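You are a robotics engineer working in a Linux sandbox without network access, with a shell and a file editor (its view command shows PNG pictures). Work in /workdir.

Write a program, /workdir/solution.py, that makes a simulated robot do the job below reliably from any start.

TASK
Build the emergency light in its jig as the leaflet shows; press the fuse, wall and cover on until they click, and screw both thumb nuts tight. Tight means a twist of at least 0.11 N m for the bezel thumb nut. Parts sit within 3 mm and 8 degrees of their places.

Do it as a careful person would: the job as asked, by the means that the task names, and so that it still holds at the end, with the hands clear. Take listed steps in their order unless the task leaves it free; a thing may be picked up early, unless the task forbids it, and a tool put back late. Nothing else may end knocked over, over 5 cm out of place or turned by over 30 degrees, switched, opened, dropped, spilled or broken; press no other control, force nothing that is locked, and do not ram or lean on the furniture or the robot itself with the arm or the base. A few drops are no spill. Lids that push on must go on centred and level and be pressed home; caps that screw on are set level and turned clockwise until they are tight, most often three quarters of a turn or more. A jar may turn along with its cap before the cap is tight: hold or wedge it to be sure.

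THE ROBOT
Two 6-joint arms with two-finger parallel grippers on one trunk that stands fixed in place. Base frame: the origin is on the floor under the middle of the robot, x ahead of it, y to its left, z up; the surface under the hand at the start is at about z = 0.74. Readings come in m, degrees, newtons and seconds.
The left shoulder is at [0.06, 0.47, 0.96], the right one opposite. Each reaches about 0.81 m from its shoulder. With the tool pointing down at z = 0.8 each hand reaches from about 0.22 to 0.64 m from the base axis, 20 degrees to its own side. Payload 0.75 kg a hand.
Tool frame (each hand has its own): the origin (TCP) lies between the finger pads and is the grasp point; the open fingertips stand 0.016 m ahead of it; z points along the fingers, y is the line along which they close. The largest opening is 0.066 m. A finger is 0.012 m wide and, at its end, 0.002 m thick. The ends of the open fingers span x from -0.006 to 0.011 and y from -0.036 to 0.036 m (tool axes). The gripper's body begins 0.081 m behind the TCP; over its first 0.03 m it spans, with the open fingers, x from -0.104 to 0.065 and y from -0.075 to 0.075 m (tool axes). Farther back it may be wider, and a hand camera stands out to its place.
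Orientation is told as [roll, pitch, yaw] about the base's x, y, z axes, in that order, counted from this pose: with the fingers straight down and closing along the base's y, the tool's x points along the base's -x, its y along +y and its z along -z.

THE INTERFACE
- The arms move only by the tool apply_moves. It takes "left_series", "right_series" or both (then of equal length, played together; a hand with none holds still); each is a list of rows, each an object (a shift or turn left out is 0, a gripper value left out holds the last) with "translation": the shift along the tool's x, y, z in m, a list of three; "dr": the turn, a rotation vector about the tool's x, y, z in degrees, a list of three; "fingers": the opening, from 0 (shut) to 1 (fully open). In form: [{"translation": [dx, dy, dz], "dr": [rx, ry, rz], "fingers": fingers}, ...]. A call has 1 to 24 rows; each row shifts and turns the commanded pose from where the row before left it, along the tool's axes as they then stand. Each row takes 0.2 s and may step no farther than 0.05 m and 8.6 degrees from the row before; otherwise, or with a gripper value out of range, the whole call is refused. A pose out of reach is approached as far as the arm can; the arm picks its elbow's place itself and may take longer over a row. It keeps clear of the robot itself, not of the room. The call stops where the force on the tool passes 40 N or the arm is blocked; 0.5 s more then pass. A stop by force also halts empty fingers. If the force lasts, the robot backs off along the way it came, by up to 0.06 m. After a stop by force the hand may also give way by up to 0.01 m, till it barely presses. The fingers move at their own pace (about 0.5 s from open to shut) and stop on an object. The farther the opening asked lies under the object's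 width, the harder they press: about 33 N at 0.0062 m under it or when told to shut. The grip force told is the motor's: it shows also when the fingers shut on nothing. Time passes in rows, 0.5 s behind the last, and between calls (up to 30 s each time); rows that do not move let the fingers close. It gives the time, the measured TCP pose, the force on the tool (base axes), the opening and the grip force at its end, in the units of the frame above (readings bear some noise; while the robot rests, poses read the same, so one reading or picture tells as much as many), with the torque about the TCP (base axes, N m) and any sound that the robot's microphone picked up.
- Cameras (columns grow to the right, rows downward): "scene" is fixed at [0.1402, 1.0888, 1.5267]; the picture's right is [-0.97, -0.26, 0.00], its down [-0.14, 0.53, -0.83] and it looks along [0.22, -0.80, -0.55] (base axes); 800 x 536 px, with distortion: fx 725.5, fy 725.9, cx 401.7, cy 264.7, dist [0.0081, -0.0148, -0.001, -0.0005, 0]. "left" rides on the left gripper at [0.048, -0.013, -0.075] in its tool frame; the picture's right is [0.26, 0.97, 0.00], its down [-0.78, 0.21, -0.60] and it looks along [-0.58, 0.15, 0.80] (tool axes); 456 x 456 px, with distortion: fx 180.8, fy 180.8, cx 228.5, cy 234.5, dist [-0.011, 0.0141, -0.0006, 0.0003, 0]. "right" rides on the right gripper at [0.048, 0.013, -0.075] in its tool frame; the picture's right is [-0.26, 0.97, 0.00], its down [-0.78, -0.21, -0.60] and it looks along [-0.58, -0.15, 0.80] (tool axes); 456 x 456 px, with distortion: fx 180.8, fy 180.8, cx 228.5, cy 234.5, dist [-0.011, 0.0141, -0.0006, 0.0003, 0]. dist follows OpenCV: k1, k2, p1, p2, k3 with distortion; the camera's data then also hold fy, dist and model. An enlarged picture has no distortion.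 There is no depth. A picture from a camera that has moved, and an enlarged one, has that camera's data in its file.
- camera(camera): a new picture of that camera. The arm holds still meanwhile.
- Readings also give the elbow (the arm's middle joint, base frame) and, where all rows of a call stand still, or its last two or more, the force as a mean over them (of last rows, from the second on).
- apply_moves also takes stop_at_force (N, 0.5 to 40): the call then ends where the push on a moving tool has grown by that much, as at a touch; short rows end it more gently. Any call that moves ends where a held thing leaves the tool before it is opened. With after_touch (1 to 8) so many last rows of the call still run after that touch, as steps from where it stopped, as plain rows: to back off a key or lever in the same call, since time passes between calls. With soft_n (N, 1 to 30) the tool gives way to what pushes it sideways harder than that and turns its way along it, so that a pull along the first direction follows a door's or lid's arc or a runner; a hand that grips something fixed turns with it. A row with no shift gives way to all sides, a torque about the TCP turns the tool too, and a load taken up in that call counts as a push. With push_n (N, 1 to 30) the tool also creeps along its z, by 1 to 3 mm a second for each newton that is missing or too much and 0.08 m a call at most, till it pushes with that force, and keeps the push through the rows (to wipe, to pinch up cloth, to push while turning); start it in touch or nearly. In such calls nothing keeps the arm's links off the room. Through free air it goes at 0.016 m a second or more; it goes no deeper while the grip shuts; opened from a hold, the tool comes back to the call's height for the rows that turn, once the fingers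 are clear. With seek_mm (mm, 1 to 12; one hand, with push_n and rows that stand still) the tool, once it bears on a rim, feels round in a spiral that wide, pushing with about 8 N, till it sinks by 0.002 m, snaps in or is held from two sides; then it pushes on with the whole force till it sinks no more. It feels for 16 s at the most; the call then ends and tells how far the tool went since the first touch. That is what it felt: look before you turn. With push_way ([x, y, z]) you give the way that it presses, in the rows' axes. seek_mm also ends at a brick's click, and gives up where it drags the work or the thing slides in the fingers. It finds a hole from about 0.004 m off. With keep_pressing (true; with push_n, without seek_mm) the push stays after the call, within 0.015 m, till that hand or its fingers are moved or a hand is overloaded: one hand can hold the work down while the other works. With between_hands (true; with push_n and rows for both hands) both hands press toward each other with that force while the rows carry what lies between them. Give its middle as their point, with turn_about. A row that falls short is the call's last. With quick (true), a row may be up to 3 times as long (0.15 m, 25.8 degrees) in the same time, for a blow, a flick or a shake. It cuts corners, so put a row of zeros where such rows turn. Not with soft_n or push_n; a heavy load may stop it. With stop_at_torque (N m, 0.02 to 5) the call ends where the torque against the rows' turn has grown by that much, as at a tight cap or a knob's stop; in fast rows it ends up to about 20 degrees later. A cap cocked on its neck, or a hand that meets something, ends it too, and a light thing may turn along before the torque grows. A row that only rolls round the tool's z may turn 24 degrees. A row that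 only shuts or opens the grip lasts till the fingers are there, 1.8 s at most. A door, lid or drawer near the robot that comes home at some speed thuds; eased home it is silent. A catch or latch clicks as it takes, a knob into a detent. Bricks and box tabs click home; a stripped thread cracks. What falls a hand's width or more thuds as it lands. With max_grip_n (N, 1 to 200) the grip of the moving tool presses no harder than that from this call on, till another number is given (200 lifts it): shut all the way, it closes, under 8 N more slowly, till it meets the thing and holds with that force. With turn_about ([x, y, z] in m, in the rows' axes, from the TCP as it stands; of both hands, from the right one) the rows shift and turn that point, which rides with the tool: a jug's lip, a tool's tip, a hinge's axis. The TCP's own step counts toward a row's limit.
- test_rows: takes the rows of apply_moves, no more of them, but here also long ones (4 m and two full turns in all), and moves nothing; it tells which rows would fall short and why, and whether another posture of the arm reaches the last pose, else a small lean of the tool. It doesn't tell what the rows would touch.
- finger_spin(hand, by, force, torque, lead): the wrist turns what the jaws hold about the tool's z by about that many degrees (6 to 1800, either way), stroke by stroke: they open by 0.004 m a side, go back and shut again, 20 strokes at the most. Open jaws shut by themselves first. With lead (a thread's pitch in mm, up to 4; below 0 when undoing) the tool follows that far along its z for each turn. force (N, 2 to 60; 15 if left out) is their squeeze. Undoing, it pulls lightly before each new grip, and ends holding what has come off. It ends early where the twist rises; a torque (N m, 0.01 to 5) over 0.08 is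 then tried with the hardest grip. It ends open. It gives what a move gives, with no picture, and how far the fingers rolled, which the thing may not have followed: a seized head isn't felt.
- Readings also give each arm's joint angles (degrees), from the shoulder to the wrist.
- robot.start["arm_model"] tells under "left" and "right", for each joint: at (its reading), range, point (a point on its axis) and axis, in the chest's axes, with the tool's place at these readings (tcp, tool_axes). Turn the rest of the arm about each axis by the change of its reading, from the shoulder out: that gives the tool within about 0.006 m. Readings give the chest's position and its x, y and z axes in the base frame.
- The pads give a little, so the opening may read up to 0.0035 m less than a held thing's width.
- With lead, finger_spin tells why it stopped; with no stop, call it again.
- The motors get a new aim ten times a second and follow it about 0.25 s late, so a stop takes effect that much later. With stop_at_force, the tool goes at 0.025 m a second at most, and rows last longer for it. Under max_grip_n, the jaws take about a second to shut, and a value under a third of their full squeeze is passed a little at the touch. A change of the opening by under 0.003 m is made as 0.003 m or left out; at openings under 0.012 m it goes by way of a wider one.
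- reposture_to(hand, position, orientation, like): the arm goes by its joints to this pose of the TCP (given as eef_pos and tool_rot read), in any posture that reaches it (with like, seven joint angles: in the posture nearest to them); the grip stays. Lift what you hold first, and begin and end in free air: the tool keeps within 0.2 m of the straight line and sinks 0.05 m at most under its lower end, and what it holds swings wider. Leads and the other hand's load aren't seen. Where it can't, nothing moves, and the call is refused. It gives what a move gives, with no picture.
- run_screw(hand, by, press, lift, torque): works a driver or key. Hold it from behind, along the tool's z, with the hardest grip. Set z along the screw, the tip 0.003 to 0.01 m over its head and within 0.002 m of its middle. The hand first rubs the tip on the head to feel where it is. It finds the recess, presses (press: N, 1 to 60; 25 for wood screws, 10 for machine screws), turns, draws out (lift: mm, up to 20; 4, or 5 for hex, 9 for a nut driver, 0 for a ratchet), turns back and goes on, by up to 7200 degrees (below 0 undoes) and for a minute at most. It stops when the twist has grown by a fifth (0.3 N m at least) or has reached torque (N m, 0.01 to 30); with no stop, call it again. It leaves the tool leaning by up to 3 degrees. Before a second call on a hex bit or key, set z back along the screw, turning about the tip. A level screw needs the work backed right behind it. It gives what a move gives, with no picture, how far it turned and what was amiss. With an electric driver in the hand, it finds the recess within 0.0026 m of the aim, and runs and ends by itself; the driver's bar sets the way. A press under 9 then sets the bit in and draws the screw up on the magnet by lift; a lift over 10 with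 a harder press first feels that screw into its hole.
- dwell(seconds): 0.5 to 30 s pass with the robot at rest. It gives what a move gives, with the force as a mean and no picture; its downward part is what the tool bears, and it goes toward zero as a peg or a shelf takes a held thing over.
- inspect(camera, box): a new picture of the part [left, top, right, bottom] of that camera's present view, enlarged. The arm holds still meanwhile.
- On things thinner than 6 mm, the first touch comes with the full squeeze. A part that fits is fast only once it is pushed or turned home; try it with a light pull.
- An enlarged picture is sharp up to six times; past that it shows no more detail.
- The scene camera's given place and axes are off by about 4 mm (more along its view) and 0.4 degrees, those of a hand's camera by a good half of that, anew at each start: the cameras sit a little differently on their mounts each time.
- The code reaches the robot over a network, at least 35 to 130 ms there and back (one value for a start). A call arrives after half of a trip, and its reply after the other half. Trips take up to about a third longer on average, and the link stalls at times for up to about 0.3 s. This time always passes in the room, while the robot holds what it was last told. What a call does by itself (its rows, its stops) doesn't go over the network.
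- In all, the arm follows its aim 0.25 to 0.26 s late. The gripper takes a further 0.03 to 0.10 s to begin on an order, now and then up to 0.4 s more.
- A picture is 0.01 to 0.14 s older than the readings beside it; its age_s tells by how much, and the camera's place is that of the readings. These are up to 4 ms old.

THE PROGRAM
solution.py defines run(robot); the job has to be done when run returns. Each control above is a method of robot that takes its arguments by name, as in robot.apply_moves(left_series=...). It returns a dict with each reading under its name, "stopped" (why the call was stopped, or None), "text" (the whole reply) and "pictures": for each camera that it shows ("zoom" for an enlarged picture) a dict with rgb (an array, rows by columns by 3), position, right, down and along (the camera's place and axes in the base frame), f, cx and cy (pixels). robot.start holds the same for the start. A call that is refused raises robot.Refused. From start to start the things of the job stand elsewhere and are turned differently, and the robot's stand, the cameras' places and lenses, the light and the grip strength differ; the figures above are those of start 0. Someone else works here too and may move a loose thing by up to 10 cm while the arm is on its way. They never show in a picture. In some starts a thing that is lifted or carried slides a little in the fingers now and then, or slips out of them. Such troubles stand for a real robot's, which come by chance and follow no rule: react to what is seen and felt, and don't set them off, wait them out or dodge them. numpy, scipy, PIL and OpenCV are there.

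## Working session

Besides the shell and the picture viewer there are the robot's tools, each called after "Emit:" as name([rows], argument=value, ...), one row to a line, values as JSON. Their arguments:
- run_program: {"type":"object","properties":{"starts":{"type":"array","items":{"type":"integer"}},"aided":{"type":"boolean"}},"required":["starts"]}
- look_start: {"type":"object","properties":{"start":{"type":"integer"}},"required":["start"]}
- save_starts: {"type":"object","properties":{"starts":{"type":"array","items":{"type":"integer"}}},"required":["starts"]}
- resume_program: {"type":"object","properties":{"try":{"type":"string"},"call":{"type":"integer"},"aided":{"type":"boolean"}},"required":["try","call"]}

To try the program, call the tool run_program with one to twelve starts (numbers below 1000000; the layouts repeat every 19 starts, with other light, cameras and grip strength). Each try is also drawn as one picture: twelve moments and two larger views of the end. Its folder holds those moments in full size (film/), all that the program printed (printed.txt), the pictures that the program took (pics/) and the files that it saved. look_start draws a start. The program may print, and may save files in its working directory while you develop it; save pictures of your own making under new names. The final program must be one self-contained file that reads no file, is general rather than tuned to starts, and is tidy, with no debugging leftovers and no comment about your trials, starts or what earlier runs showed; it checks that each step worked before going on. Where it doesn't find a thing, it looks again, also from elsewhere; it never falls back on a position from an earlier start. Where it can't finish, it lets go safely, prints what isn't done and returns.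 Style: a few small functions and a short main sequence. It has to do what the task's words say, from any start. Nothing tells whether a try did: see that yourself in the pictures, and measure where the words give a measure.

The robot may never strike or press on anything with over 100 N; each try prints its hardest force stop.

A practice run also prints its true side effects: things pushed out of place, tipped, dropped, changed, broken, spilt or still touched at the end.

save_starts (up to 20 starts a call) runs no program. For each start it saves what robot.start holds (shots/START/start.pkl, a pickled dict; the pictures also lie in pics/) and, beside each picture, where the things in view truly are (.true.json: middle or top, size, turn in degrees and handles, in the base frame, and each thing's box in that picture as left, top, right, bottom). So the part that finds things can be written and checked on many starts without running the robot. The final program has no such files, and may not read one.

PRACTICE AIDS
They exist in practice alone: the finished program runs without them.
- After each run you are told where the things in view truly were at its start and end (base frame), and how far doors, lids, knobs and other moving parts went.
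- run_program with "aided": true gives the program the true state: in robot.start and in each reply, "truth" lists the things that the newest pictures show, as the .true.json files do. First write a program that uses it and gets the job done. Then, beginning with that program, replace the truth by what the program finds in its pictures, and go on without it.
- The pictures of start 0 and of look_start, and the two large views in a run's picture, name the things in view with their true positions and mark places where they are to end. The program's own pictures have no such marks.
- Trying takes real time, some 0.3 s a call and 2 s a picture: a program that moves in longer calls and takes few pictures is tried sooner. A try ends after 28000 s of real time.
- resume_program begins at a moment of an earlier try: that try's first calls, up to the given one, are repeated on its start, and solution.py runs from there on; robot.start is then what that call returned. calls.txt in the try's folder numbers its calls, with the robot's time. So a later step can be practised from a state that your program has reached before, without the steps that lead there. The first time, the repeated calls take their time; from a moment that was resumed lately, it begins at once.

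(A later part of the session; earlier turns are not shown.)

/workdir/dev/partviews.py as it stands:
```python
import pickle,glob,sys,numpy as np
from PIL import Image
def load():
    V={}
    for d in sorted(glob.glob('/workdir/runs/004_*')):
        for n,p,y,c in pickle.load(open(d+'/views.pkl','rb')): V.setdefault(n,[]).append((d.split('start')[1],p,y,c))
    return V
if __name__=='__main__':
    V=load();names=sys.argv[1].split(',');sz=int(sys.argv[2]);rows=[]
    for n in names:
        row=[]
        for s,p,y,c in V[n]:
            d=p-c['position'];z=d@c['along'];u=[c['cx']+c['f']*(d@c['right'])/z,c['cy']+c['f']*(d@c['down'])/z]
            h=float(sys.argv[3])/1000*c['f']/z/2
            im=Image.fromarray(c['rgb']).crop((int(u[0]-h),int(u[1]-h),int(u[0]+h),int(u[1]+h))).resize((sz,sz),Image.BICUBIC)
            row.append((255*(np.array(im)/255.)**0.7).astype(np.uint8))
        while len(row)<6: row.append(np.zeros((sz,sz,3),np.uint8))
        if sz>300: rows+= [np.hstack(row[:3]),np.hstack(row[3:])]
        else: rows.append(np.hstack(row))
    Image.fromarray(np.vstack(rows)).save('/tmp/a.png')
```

View /tmp/b.png

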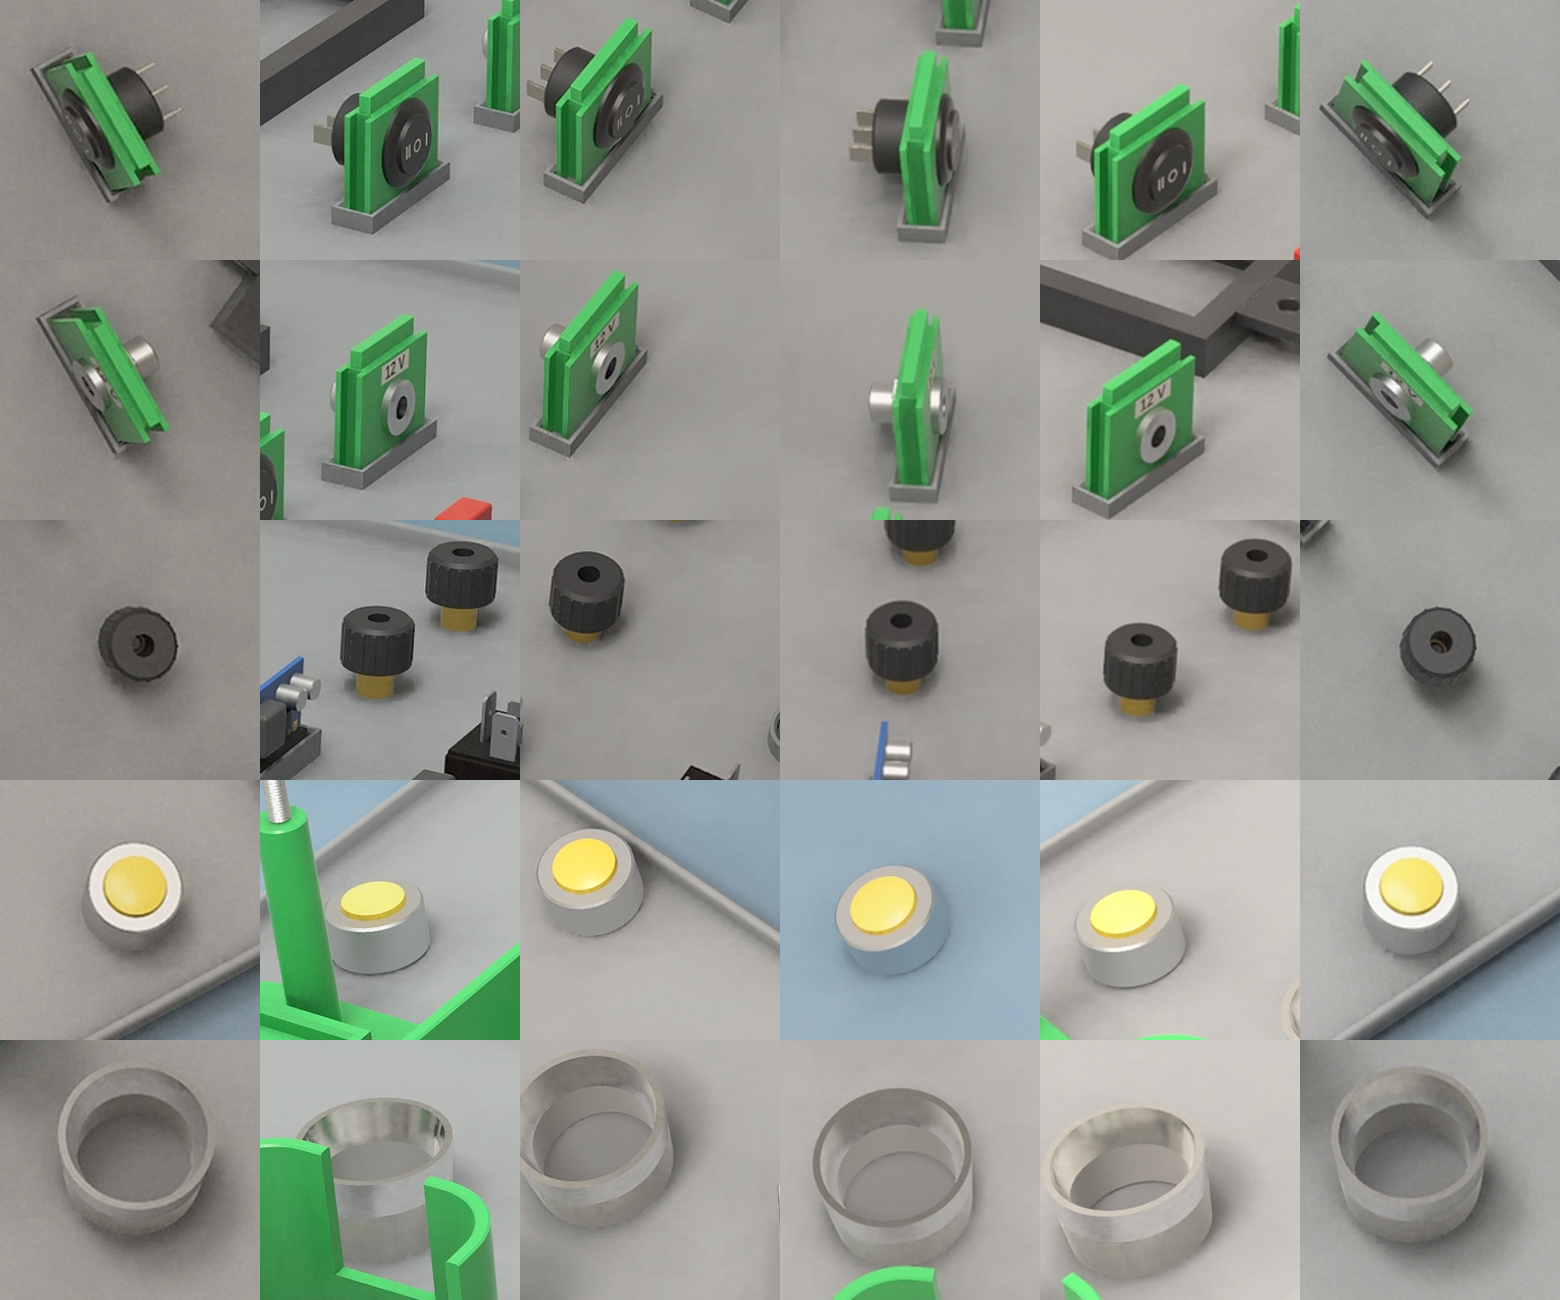

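View /tmp/a.png

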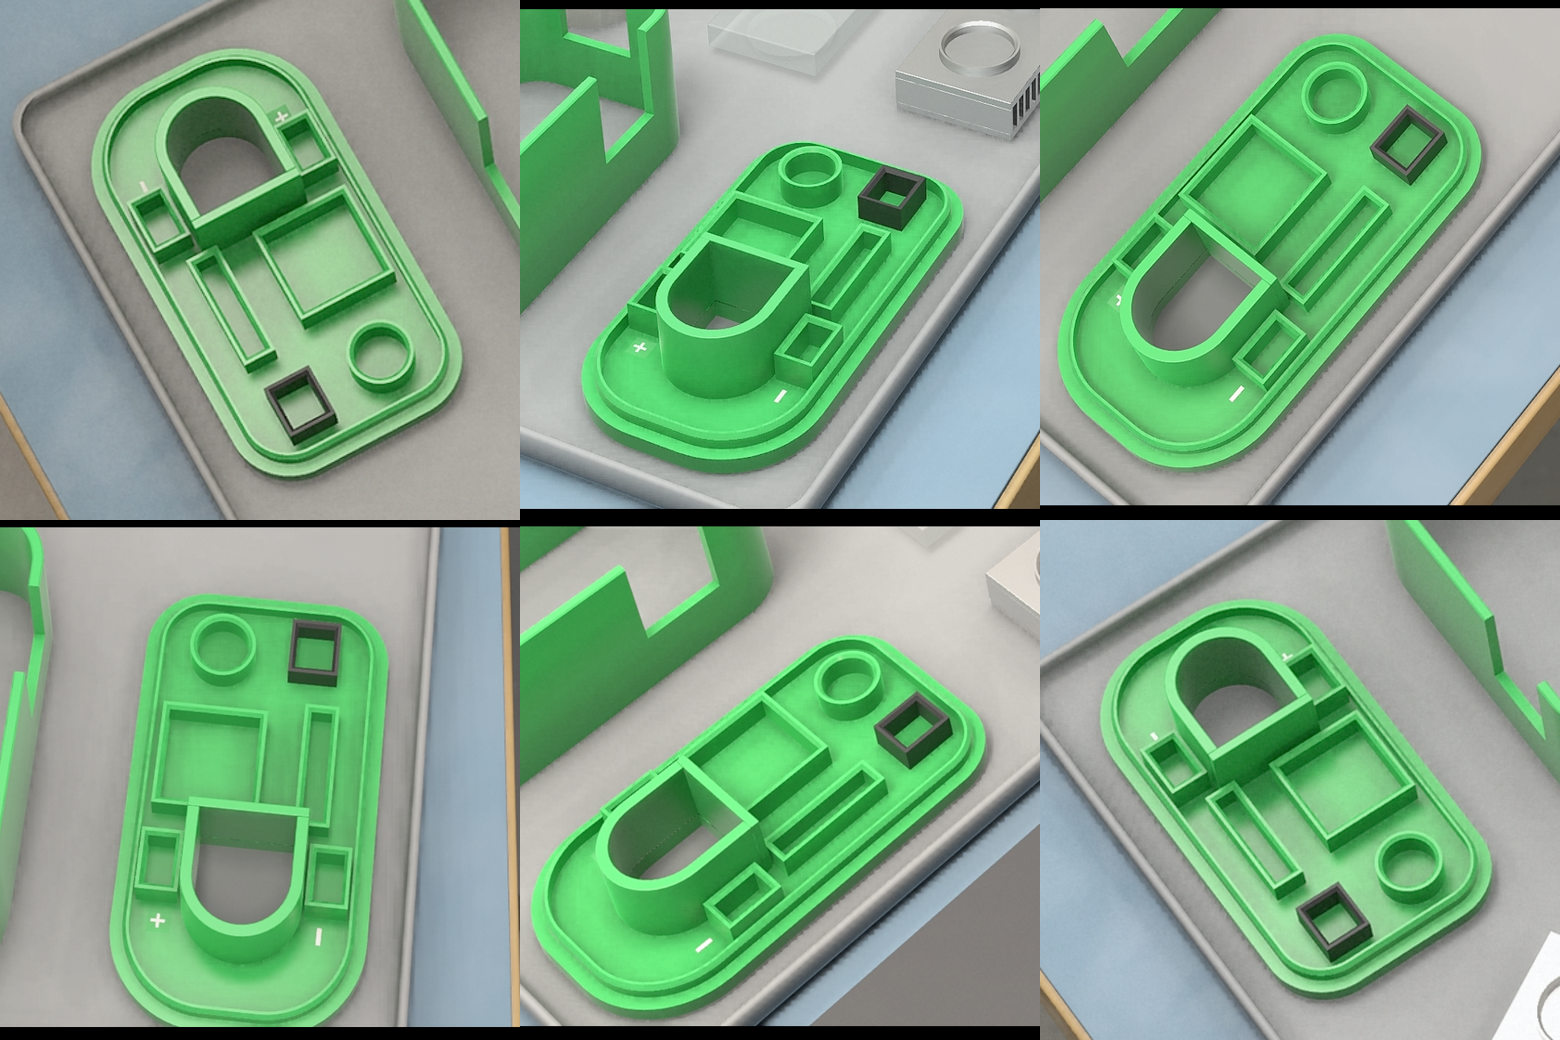

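```bash
cd /workdir; mkdir -p src; cat > src/a_geom.py <<'E'
import cv2
import numpy as np
from scipy.spatial.transform import Rotation


# ---------------------------------------------------------------- poses (4 x 4, mm and degrees)

def pose(x=0., y=0., z=0., yaw=0., rot=None):
    T = np.eye(4)
    T[:3, :3] = Rotation.from_euler('z', yaw, degrees=True).as_matrix() if rot is None else rot
    T[:3, 3] = x, y, z
    return T


def twist(v):
    """The pose of a shift v[:3] and a rotation vector v[3:]."""
    return pose(*v[:3], rot=Rotation.from_rotvec(v[3:], degrees=True).as_matrix())


def untwist(T):
    return np.r_[T[:3, 3], Rotation.from_matrix(T[:3, :3]).as_rotvec(degrees=True)]


def moved(T, points):
    return np.asarray(points, float) @ T[:3, :3].T + T[:3, 3]


def yaw_of(T):
    return np.degrees(np.arctan2(T[1, 0], T[0, 0]))


def wrap(angle):
    return (angle + 180) % 360 - 180


def unit(v):
    return v / (np.linalg.norm(v, axis=-1, keepdims=True) + 1e-12)


inv, norm = np.linalg.inv, np.linalg.norm


# ---------------------------------------------------------------- shapes

def rect(w, d, r=0., r_right=None):
    """A counter-clockwise outline with rounded corners."""
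    if not r and not r_right:
        return np.array([[w, d], [-w, d], [-w, -d], [w, -d]]) / 2
    r_right = r if r_right is None else r_right
    points = []
    for k, (sx, sy, q) in enumerate([(1, 1, r_right), (-1, 1, r), (-1, -1, r), (1, -1, r_right)]):
        a = np.radians(90 * k + np.linspace(0, 90, 10 if q else 1))
        points.append(np.c_[sx * (w / 2 - q) + q * np.cos(a), sy * (d / 2 - q) + q * np.sin(a)])
    return np.vstack(points)


def disc(d, n=36):
    a = np.arange(n) * 2 * np.pi / n
    return np.c_[np.cos(a), np.sin(a)] * d / 2


class Shape:
    """Triangles that hide things, and edges with the normals of the faces on both sides."""

    def __init__(self, tris, edges, normals):
        self.tris, self.edges, self.normals = tris, edges, normals

    def __add__(self, other):
        return Shape(*(np.concatenate(p) for p in zip(vars(self).values(), vars(other).values())))

    def at(self, T):
        return Shape(moved(T, self.tris), moved(T, self.edges), self.normals @ T[:3, :3].T)

    def hiding_only(self):
        return Shape(self.tris, self.edges[:0], self.normals[:0])


NOTHING = Shape(np.zeros((0, 3, 3)), np.zeros((0, 2, 3)), np.zeros((0, 2, 3)))


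def loft(rings, x=0., y=0.):
    """The surface through (outline, height) rings; an outline of None closes it."""
    full = next(o for o, _ in rings if o is not None)
    V = np.array([np.c_[(0 * full + full.mean(0) if o is None else o) + (x, y), z + np.zeros(len(full))]
                  for o, z in rings])
    W = np.roll(V, -1, 1)
    N = unit(np.cross(W[1:] - V[:-1], V[1:] - W[:-1]))
    padded = np.pad(N, ((1, 1), (0, 0), (0, 0)))
    tris = np.r_[np.stack([V[:-1], W[:-1], W[1:]], 2), np.stack([V[:-1], W[1:], V[1:]], 2)]
    edges = np.r_[np.stack([V, W], 2), np.stack([W[:-1], W[1:]], 2)]
    normals = np.r_[np.stack([padded[:-1], padded[1:]], 2), np.stack([N, np.roll(N, -1, 1)], 2)]
    return Shape(tris.reshape(-1, 3, 3), edges.reshape(-1, 2, 3), normals.reshape(-1, 2, 3))


def block(outline, z0, z1, x=0., y=0.):
    return loft([(None, z0), (outline, z0), (outline, z1), (None, z1)], x, y)


def tube(outer, inner, z0, z1, x=0., y=0.):
    return loft([(outer, z0), (outer, z1), (inner, z1), (inner, z0)], x, y)


def lathe(profile, x=0., y=0.):
    return loft([(disc(d) if d else None, z) for d, z in profile], x, y)
E
cat > src/b_vision.py <<'E'


# ---------------------------------------------------------------- fitting shapes to pictures

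class View:
    """An enlarged picture and the pose of its camera."""

    def __init__(self, picture, camera):
        self.rgb, self.camera = picture['rgb'], camera
        self.f, self.centre = picture['f'], np.array([picture['cx'], picture['cy']])
        self.size = np.array(self.rgb.shape[1::-1])
        tone = np.log(self.rgb.astype(np.float32) + 25)
        self.tone = cv2.GaussianBlur(tone, (0, 0), 0.8)

    def pixels(self, P):
        return P[..., :2] / np.maximum(P[..., 2:], 1) * self.f + self.centre


def hidden(P, tris):
    """Which points (camera axes) lie behind the triangles."""
    a, b, c = tris.transpose(1, 0, 2)
    volume = np.einsum('ij,ij->i', a, np.cross(b, c))
    front = volume < -1e-6
    dual = np.stack([np.cross(b, c), np.cross(c, a), np.cross(a, b)])[:, front] / volume[front, None]
    u, v, w = dual.astype(np.float32) @ P.T.astype(np.float32)
    return ((u >= 0) & (v >= 0) & (w >= 0) & (u + v + w > 1 + 0.5 / norm(P, axis=1))).any(0)


def edge_points(view, shape, T, others=NOTHING, most=700):
    """Points on the edges that the camera sees of the shape at T (camera axes), with their directions."""
    seen = shape.at(T)
    facing = np.einsum('ijk,ik->ij', seen.normals, seen.edges.mean(1)) < 0
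    sharp = np.einsum('ij,ij->i', seen.normals[:, 0], seen.normals[:, 1]) < 0.9
    keep = (facing[:, 0] != facing[:, 1]) | (sharp & facing.any(1))
    keep = np.flatnonzero(keep & (seen.edges[..., 2].min(1) > 5))
    length = norm(np.diff(view.pixels(seen.edges[keep]), axis=1)[:, 0], axis=1)
    ends = np.cumsum(length)
    marks = np.arange(2, length.sum(), max(4, length.sum() / 6000))
    k = np.searchsorted(ends, marks)
    edges = shape.edges[keep[k]]
    way = edges[:, 1] - edges[:, 0]
    P = edges[:, 1] - way * ((ends[k] - marks) / length[k])[:, None]
    uv = view.pixels(moved(T, P))
    k = np.flatnonzero(((uv > 4) & (uv < view.size - 5)).all(1))
    k = k[::1 + len(k) // (3 * most)]
    k = k[~hidden(moved(T, P[k]), np.r_[seen.tris, others.tris])]
    return P[k], unit(way[k])


def project_edges(view, T, P, way):
    uv = view.pixels(moved(T, P))
    along = unit(view.pixels(moved(T, P + 0.1 * way)) - uv)
    return uv, np.c_[-along[:, 1], along[:, 0]]


def edge_candidates(view, uv, normal, reach):
    """Offsets along each normal at which the picture has an edge, and how clear that edge is (0 to 1)."""
    steps = np.arange(-reach - 2, reach + 3.)
    across = uv[:, None] + normal[:, None] * steps[:, None]
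    along = np.c_[normal[:, 1], -normal[:, 0]][:, None]
    profile = sum(cv2.remap(view.tone, (across + s * along).astype(np.float32), None, cv2.INTER_LINEAR,
                            borderMode=cv2.BORDER_REPLICATE) for s in (-3, -1.5, 0, 1.5, 3)) / 5
    slope = norm(profile[:, 2:] - profile[:, :-2], axis=2)
    before, here, after = slope[:, :-2], slope[:, 1:-1], slope[:, 2:]
    peak = (here > before) & (here >= after)
    offset = steps[2:-2] + peak * 0.5 * (before - after) / np.minimum(before - 2 * here + after, -1e-9)
    floor = np.maximum(3 * np.percentile(slope, 25), 0.15 * slope.max(1, keepdims=True))
    return offset, peak * here ** 3 / (here ** 3 + floor ** 3 + 1e-12)


def edge_jacobian(view, T, P, normal):
    """How far each edge point moves along its normal with a twist of the shape about its origin."""
    Q = moved(T, P)
    g = np.c_[normal, -(normal * Q[:, :2]).sum(1) / Q[:, 2]] * view.f / Q[:, 2:] @ T[:3, :3]
    return np.c_[g, np.radians(np.cross(P, g))]
E
cat > dev/lib.py <<'E'
import sys,glob,pickle,json,time
for f in ['a_geom','b_vision']: exec(open(f'/workdir/src/{f}.py').read())
from PIL import Image
np.set_printoptions(precision=2,suppress=True,linewidth=170)
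def cam_of(c):
    R=np.c_[c['right'],c['down'],c['along']];u,_,vt=np.linalg.svd(R)
    return pose(*(np.array(c['position'])*1000),rot=u@vt)
def overlay(view,items,scale=1,gamma=0.7,crop=None,size=None):
    im=(255*(view.rgb/255.)**gamma).astype(np.uint8)
    pts=[]
    for it in items:
        shape,T=it[:2];others=it[2] if len(it)>2 else NOTHING
        P,w=edge_points(view,shape,T,others,most=3000);pts.append(view.pixels(moved(T,P)))
    o=np.zeros(2)
    if crop:
        lo,hi=pts[0].min(0),pts[0].max(0);c=(lo+hi)/2;h=max(hi-lo)/2*crop
        o=c-h;scale=size/(2*h)
        im=cv2.warpAffine(im,np.array([[scale,0,-o[0]*scale],[0,scale,-o[1]*scale]]),(size,size),flags=cv2.INTER_CUBIC)
    elif scale!=1: im=cv2.warpAffine(im,np.array([[scale,0,0],[0,scale,0.]]),tuple((view.size*scale).astype(int)),flags=cv2.INTER_CUBIC)
    im=np.ascontiguousarray(im)
    for uv,col in zip(pts,[(255,0,255),(255,255,0),(0,255,255),(255,128,0)]*5):
        for u in (uv-o)*scale: cv2.circle(im,(int(u[0]*16),int(u[1]*16)),12,col,-1,cv2.LINE_AA,4)
    return im
def grid(ims,cols,out='/tmp/a.png'):
    ims=list(ims)
    while len(ims)%cols: ims.append(ims[0]*0)
    Image.fromarray(np.vstack([np.hstack(ims[i:i+cols]) for i in range(0,len(ims),cols)])).save(out)
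def shift_search(view,shape,T,reach,others=NOTHING):
    P,w=edge_points(view,shape,T,others);uv,n=project_edges(view,T,P,w)
    gx=cv2.Sobel(view.tone,-1,1,0)/4;gy=cv2.Sobel(view.tone,-1,0,1)/4
    a=(gx*gx-gy*gy).sum(2);b=(2*gx*gy).sum(2);m=(gx*gx+gy*gy).sum(2);m=m+8*np.median(m)
    G=cv2.GaussianBlur(np.dstack([a/m,b/m]),(0,0),1.5)
    G=np.pad(G,((reach,reach),(reach,reach),(0,0)));S=0
    for (u,v),(nx,ny) in zip(np.round(uv).astype(int),n):
        S=S+G[v:v+2*reach+1,u:u+2*reach+1]@np.float32([nx*nx-ny*ny,2*nx*ny])
    j,i=np.unravel_index(S.argmax(),S.shape);d=np.array([i,j])-reach
    c=moved(T,P).mean(0);c2=c+np.r_[d*c[2]/view.f,0]
    ax=np.cross(unit(c),unit(c2))
    return twist(np.r_[0,0,0,np.degrees(ax)])@T,S.max()/len(P)
def ortho(view,T,origin,ex,ey,w,h,ppm):
    """picture of the plane through origin (part frame), w x h mm"""
    X,Y=np.meshgrid(np.arange(-w/2,w/2,1/ppm),np.arange(h/2,-h/2,-1/ppm))
    P=np.array(origin)+X[...,None]*np.array(ex)+Y[...,None]*np.array(ey)
    im=cv2.remap((255*(view.rgb/255.)**0.7).astype(np.uint8),view.pixels(moved(T,P)).astype(np.float32),None,cv2.INTER_CUBIC)
    ov=im.copy();st=10 if w>70 else 5
    for x in range(-int(w/2/st)*st,int(w/2)+1,st):
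        u=int((x+w/2)*ppm);cv2.line(ov,(u,0),(u,im.shape[0]),(0,0,255),1);cv2.putText(im,str(x),(u+2,10),0,0.35,(0,0,0))
    for y in range(-int(h/2/st)*st,int(h/2)+1,st):
        v=int((h/2-y)*ppm);cv2.line(ov,(0,v),(im.shape[1],v),(0,0,255),1);cv2.putText(im,str(y),(0,v-2),0,0.35,(0,0,0))
    return cv2.addWeighted(im,0.7,ov,0.3,0)
E
cat > dev/t1.py <<'E'
exec(open('/workdir/dev/lib.py').read())
import partviews
V=partviews.load()
sh=block(rect(138,77,30,20),0,5)
ims=[]
for s,p,y,c in V['light chassis']:
    v=View(c,cam_of(c));T=inv(v.camera)@pose(p[0]*1e3,p[1]*1e3,744,y)
    T,sc=shift_search(v,sh,T,60);print(s,sc)
    if s in('10','7'): ims.append(ortho(v,T,[0,0,12],[1,0,0],[0,1,0],150,90,9))
grid(ims,1)
E
cd dev; python3 t1.py
```

```text
10 0.81963736
13 0.7649115
15 0.8604825
17 0.6475194
2 0.7746697
7 0.83766866
```

View /tmp/a.png

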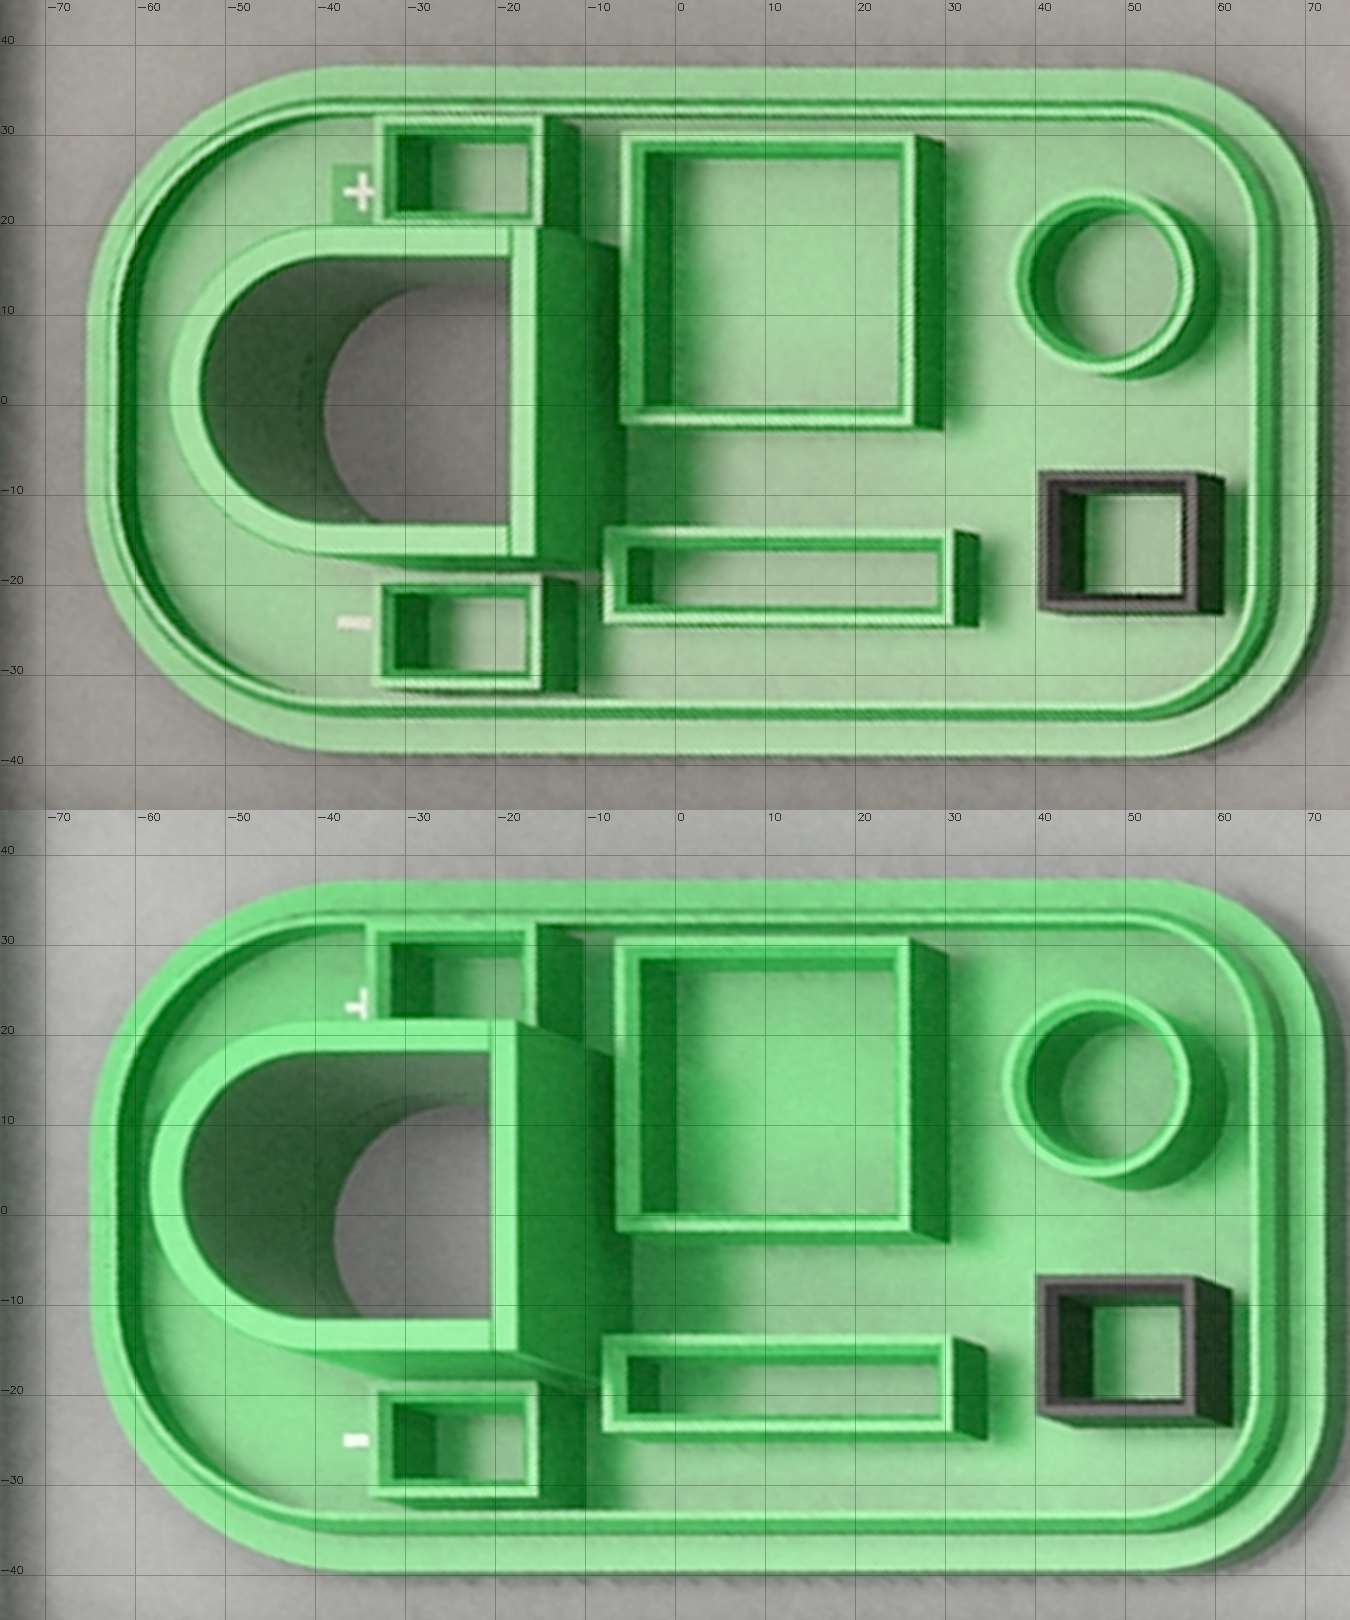

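```bash
cd /workdir/dev; cat > t1.py <<'E'
exec(open('/workdir/dev/lib.py').read())
import partviews
V=partviews.load()
ims=[]
def one(n,s0,sh,z0,zs,reach=60,ppm=5,yaw=None):
    for s,p,y,c in V[n]:
        if s!=s0: continue
        v=View(c,cam_of(c));T=inv(v.camera)@pose(p[0]*1e3,p[1]*1e3,z0,y if yaw is None else yaw)
        T,sc=shift_search(v,sh,T,reach);print(n,s,sc)
        ims.append(ortho(v,T,[0,0,zs],[1,0,0],[0,1,0],190 if n=='jig' else 152,125 if n=='jig' else 100,4 if n=='jig' else 5))
o=rect(138,77,31,20)
one('housing wall','10',tube(o,rect(132,71,28,17),0,56),744,56)
one('lamp cover','10',block(o,4,7),744,14)
one('lens bezel','10',block(rect(92,52),0,12),744,12)
one('heat sink','10',block(rect(84,44),0,17),744,17)
one('lamp lens','10',block(rect(84,44),5,13),740,13)
one('jig','10',tube(rect(148,87,35,25),rect(140,79,31,21),10,15),740,15,reach=200)
grid(ims,2)
E
python3 t1.py
```

```text
housing wall 10 0.6595912
lamp cover 10 0.86076367
lens bezel 10 0.48525393
heat sink 10 0.600308
lamp lens 10 0.6974307
jig 10 0.7195594
```

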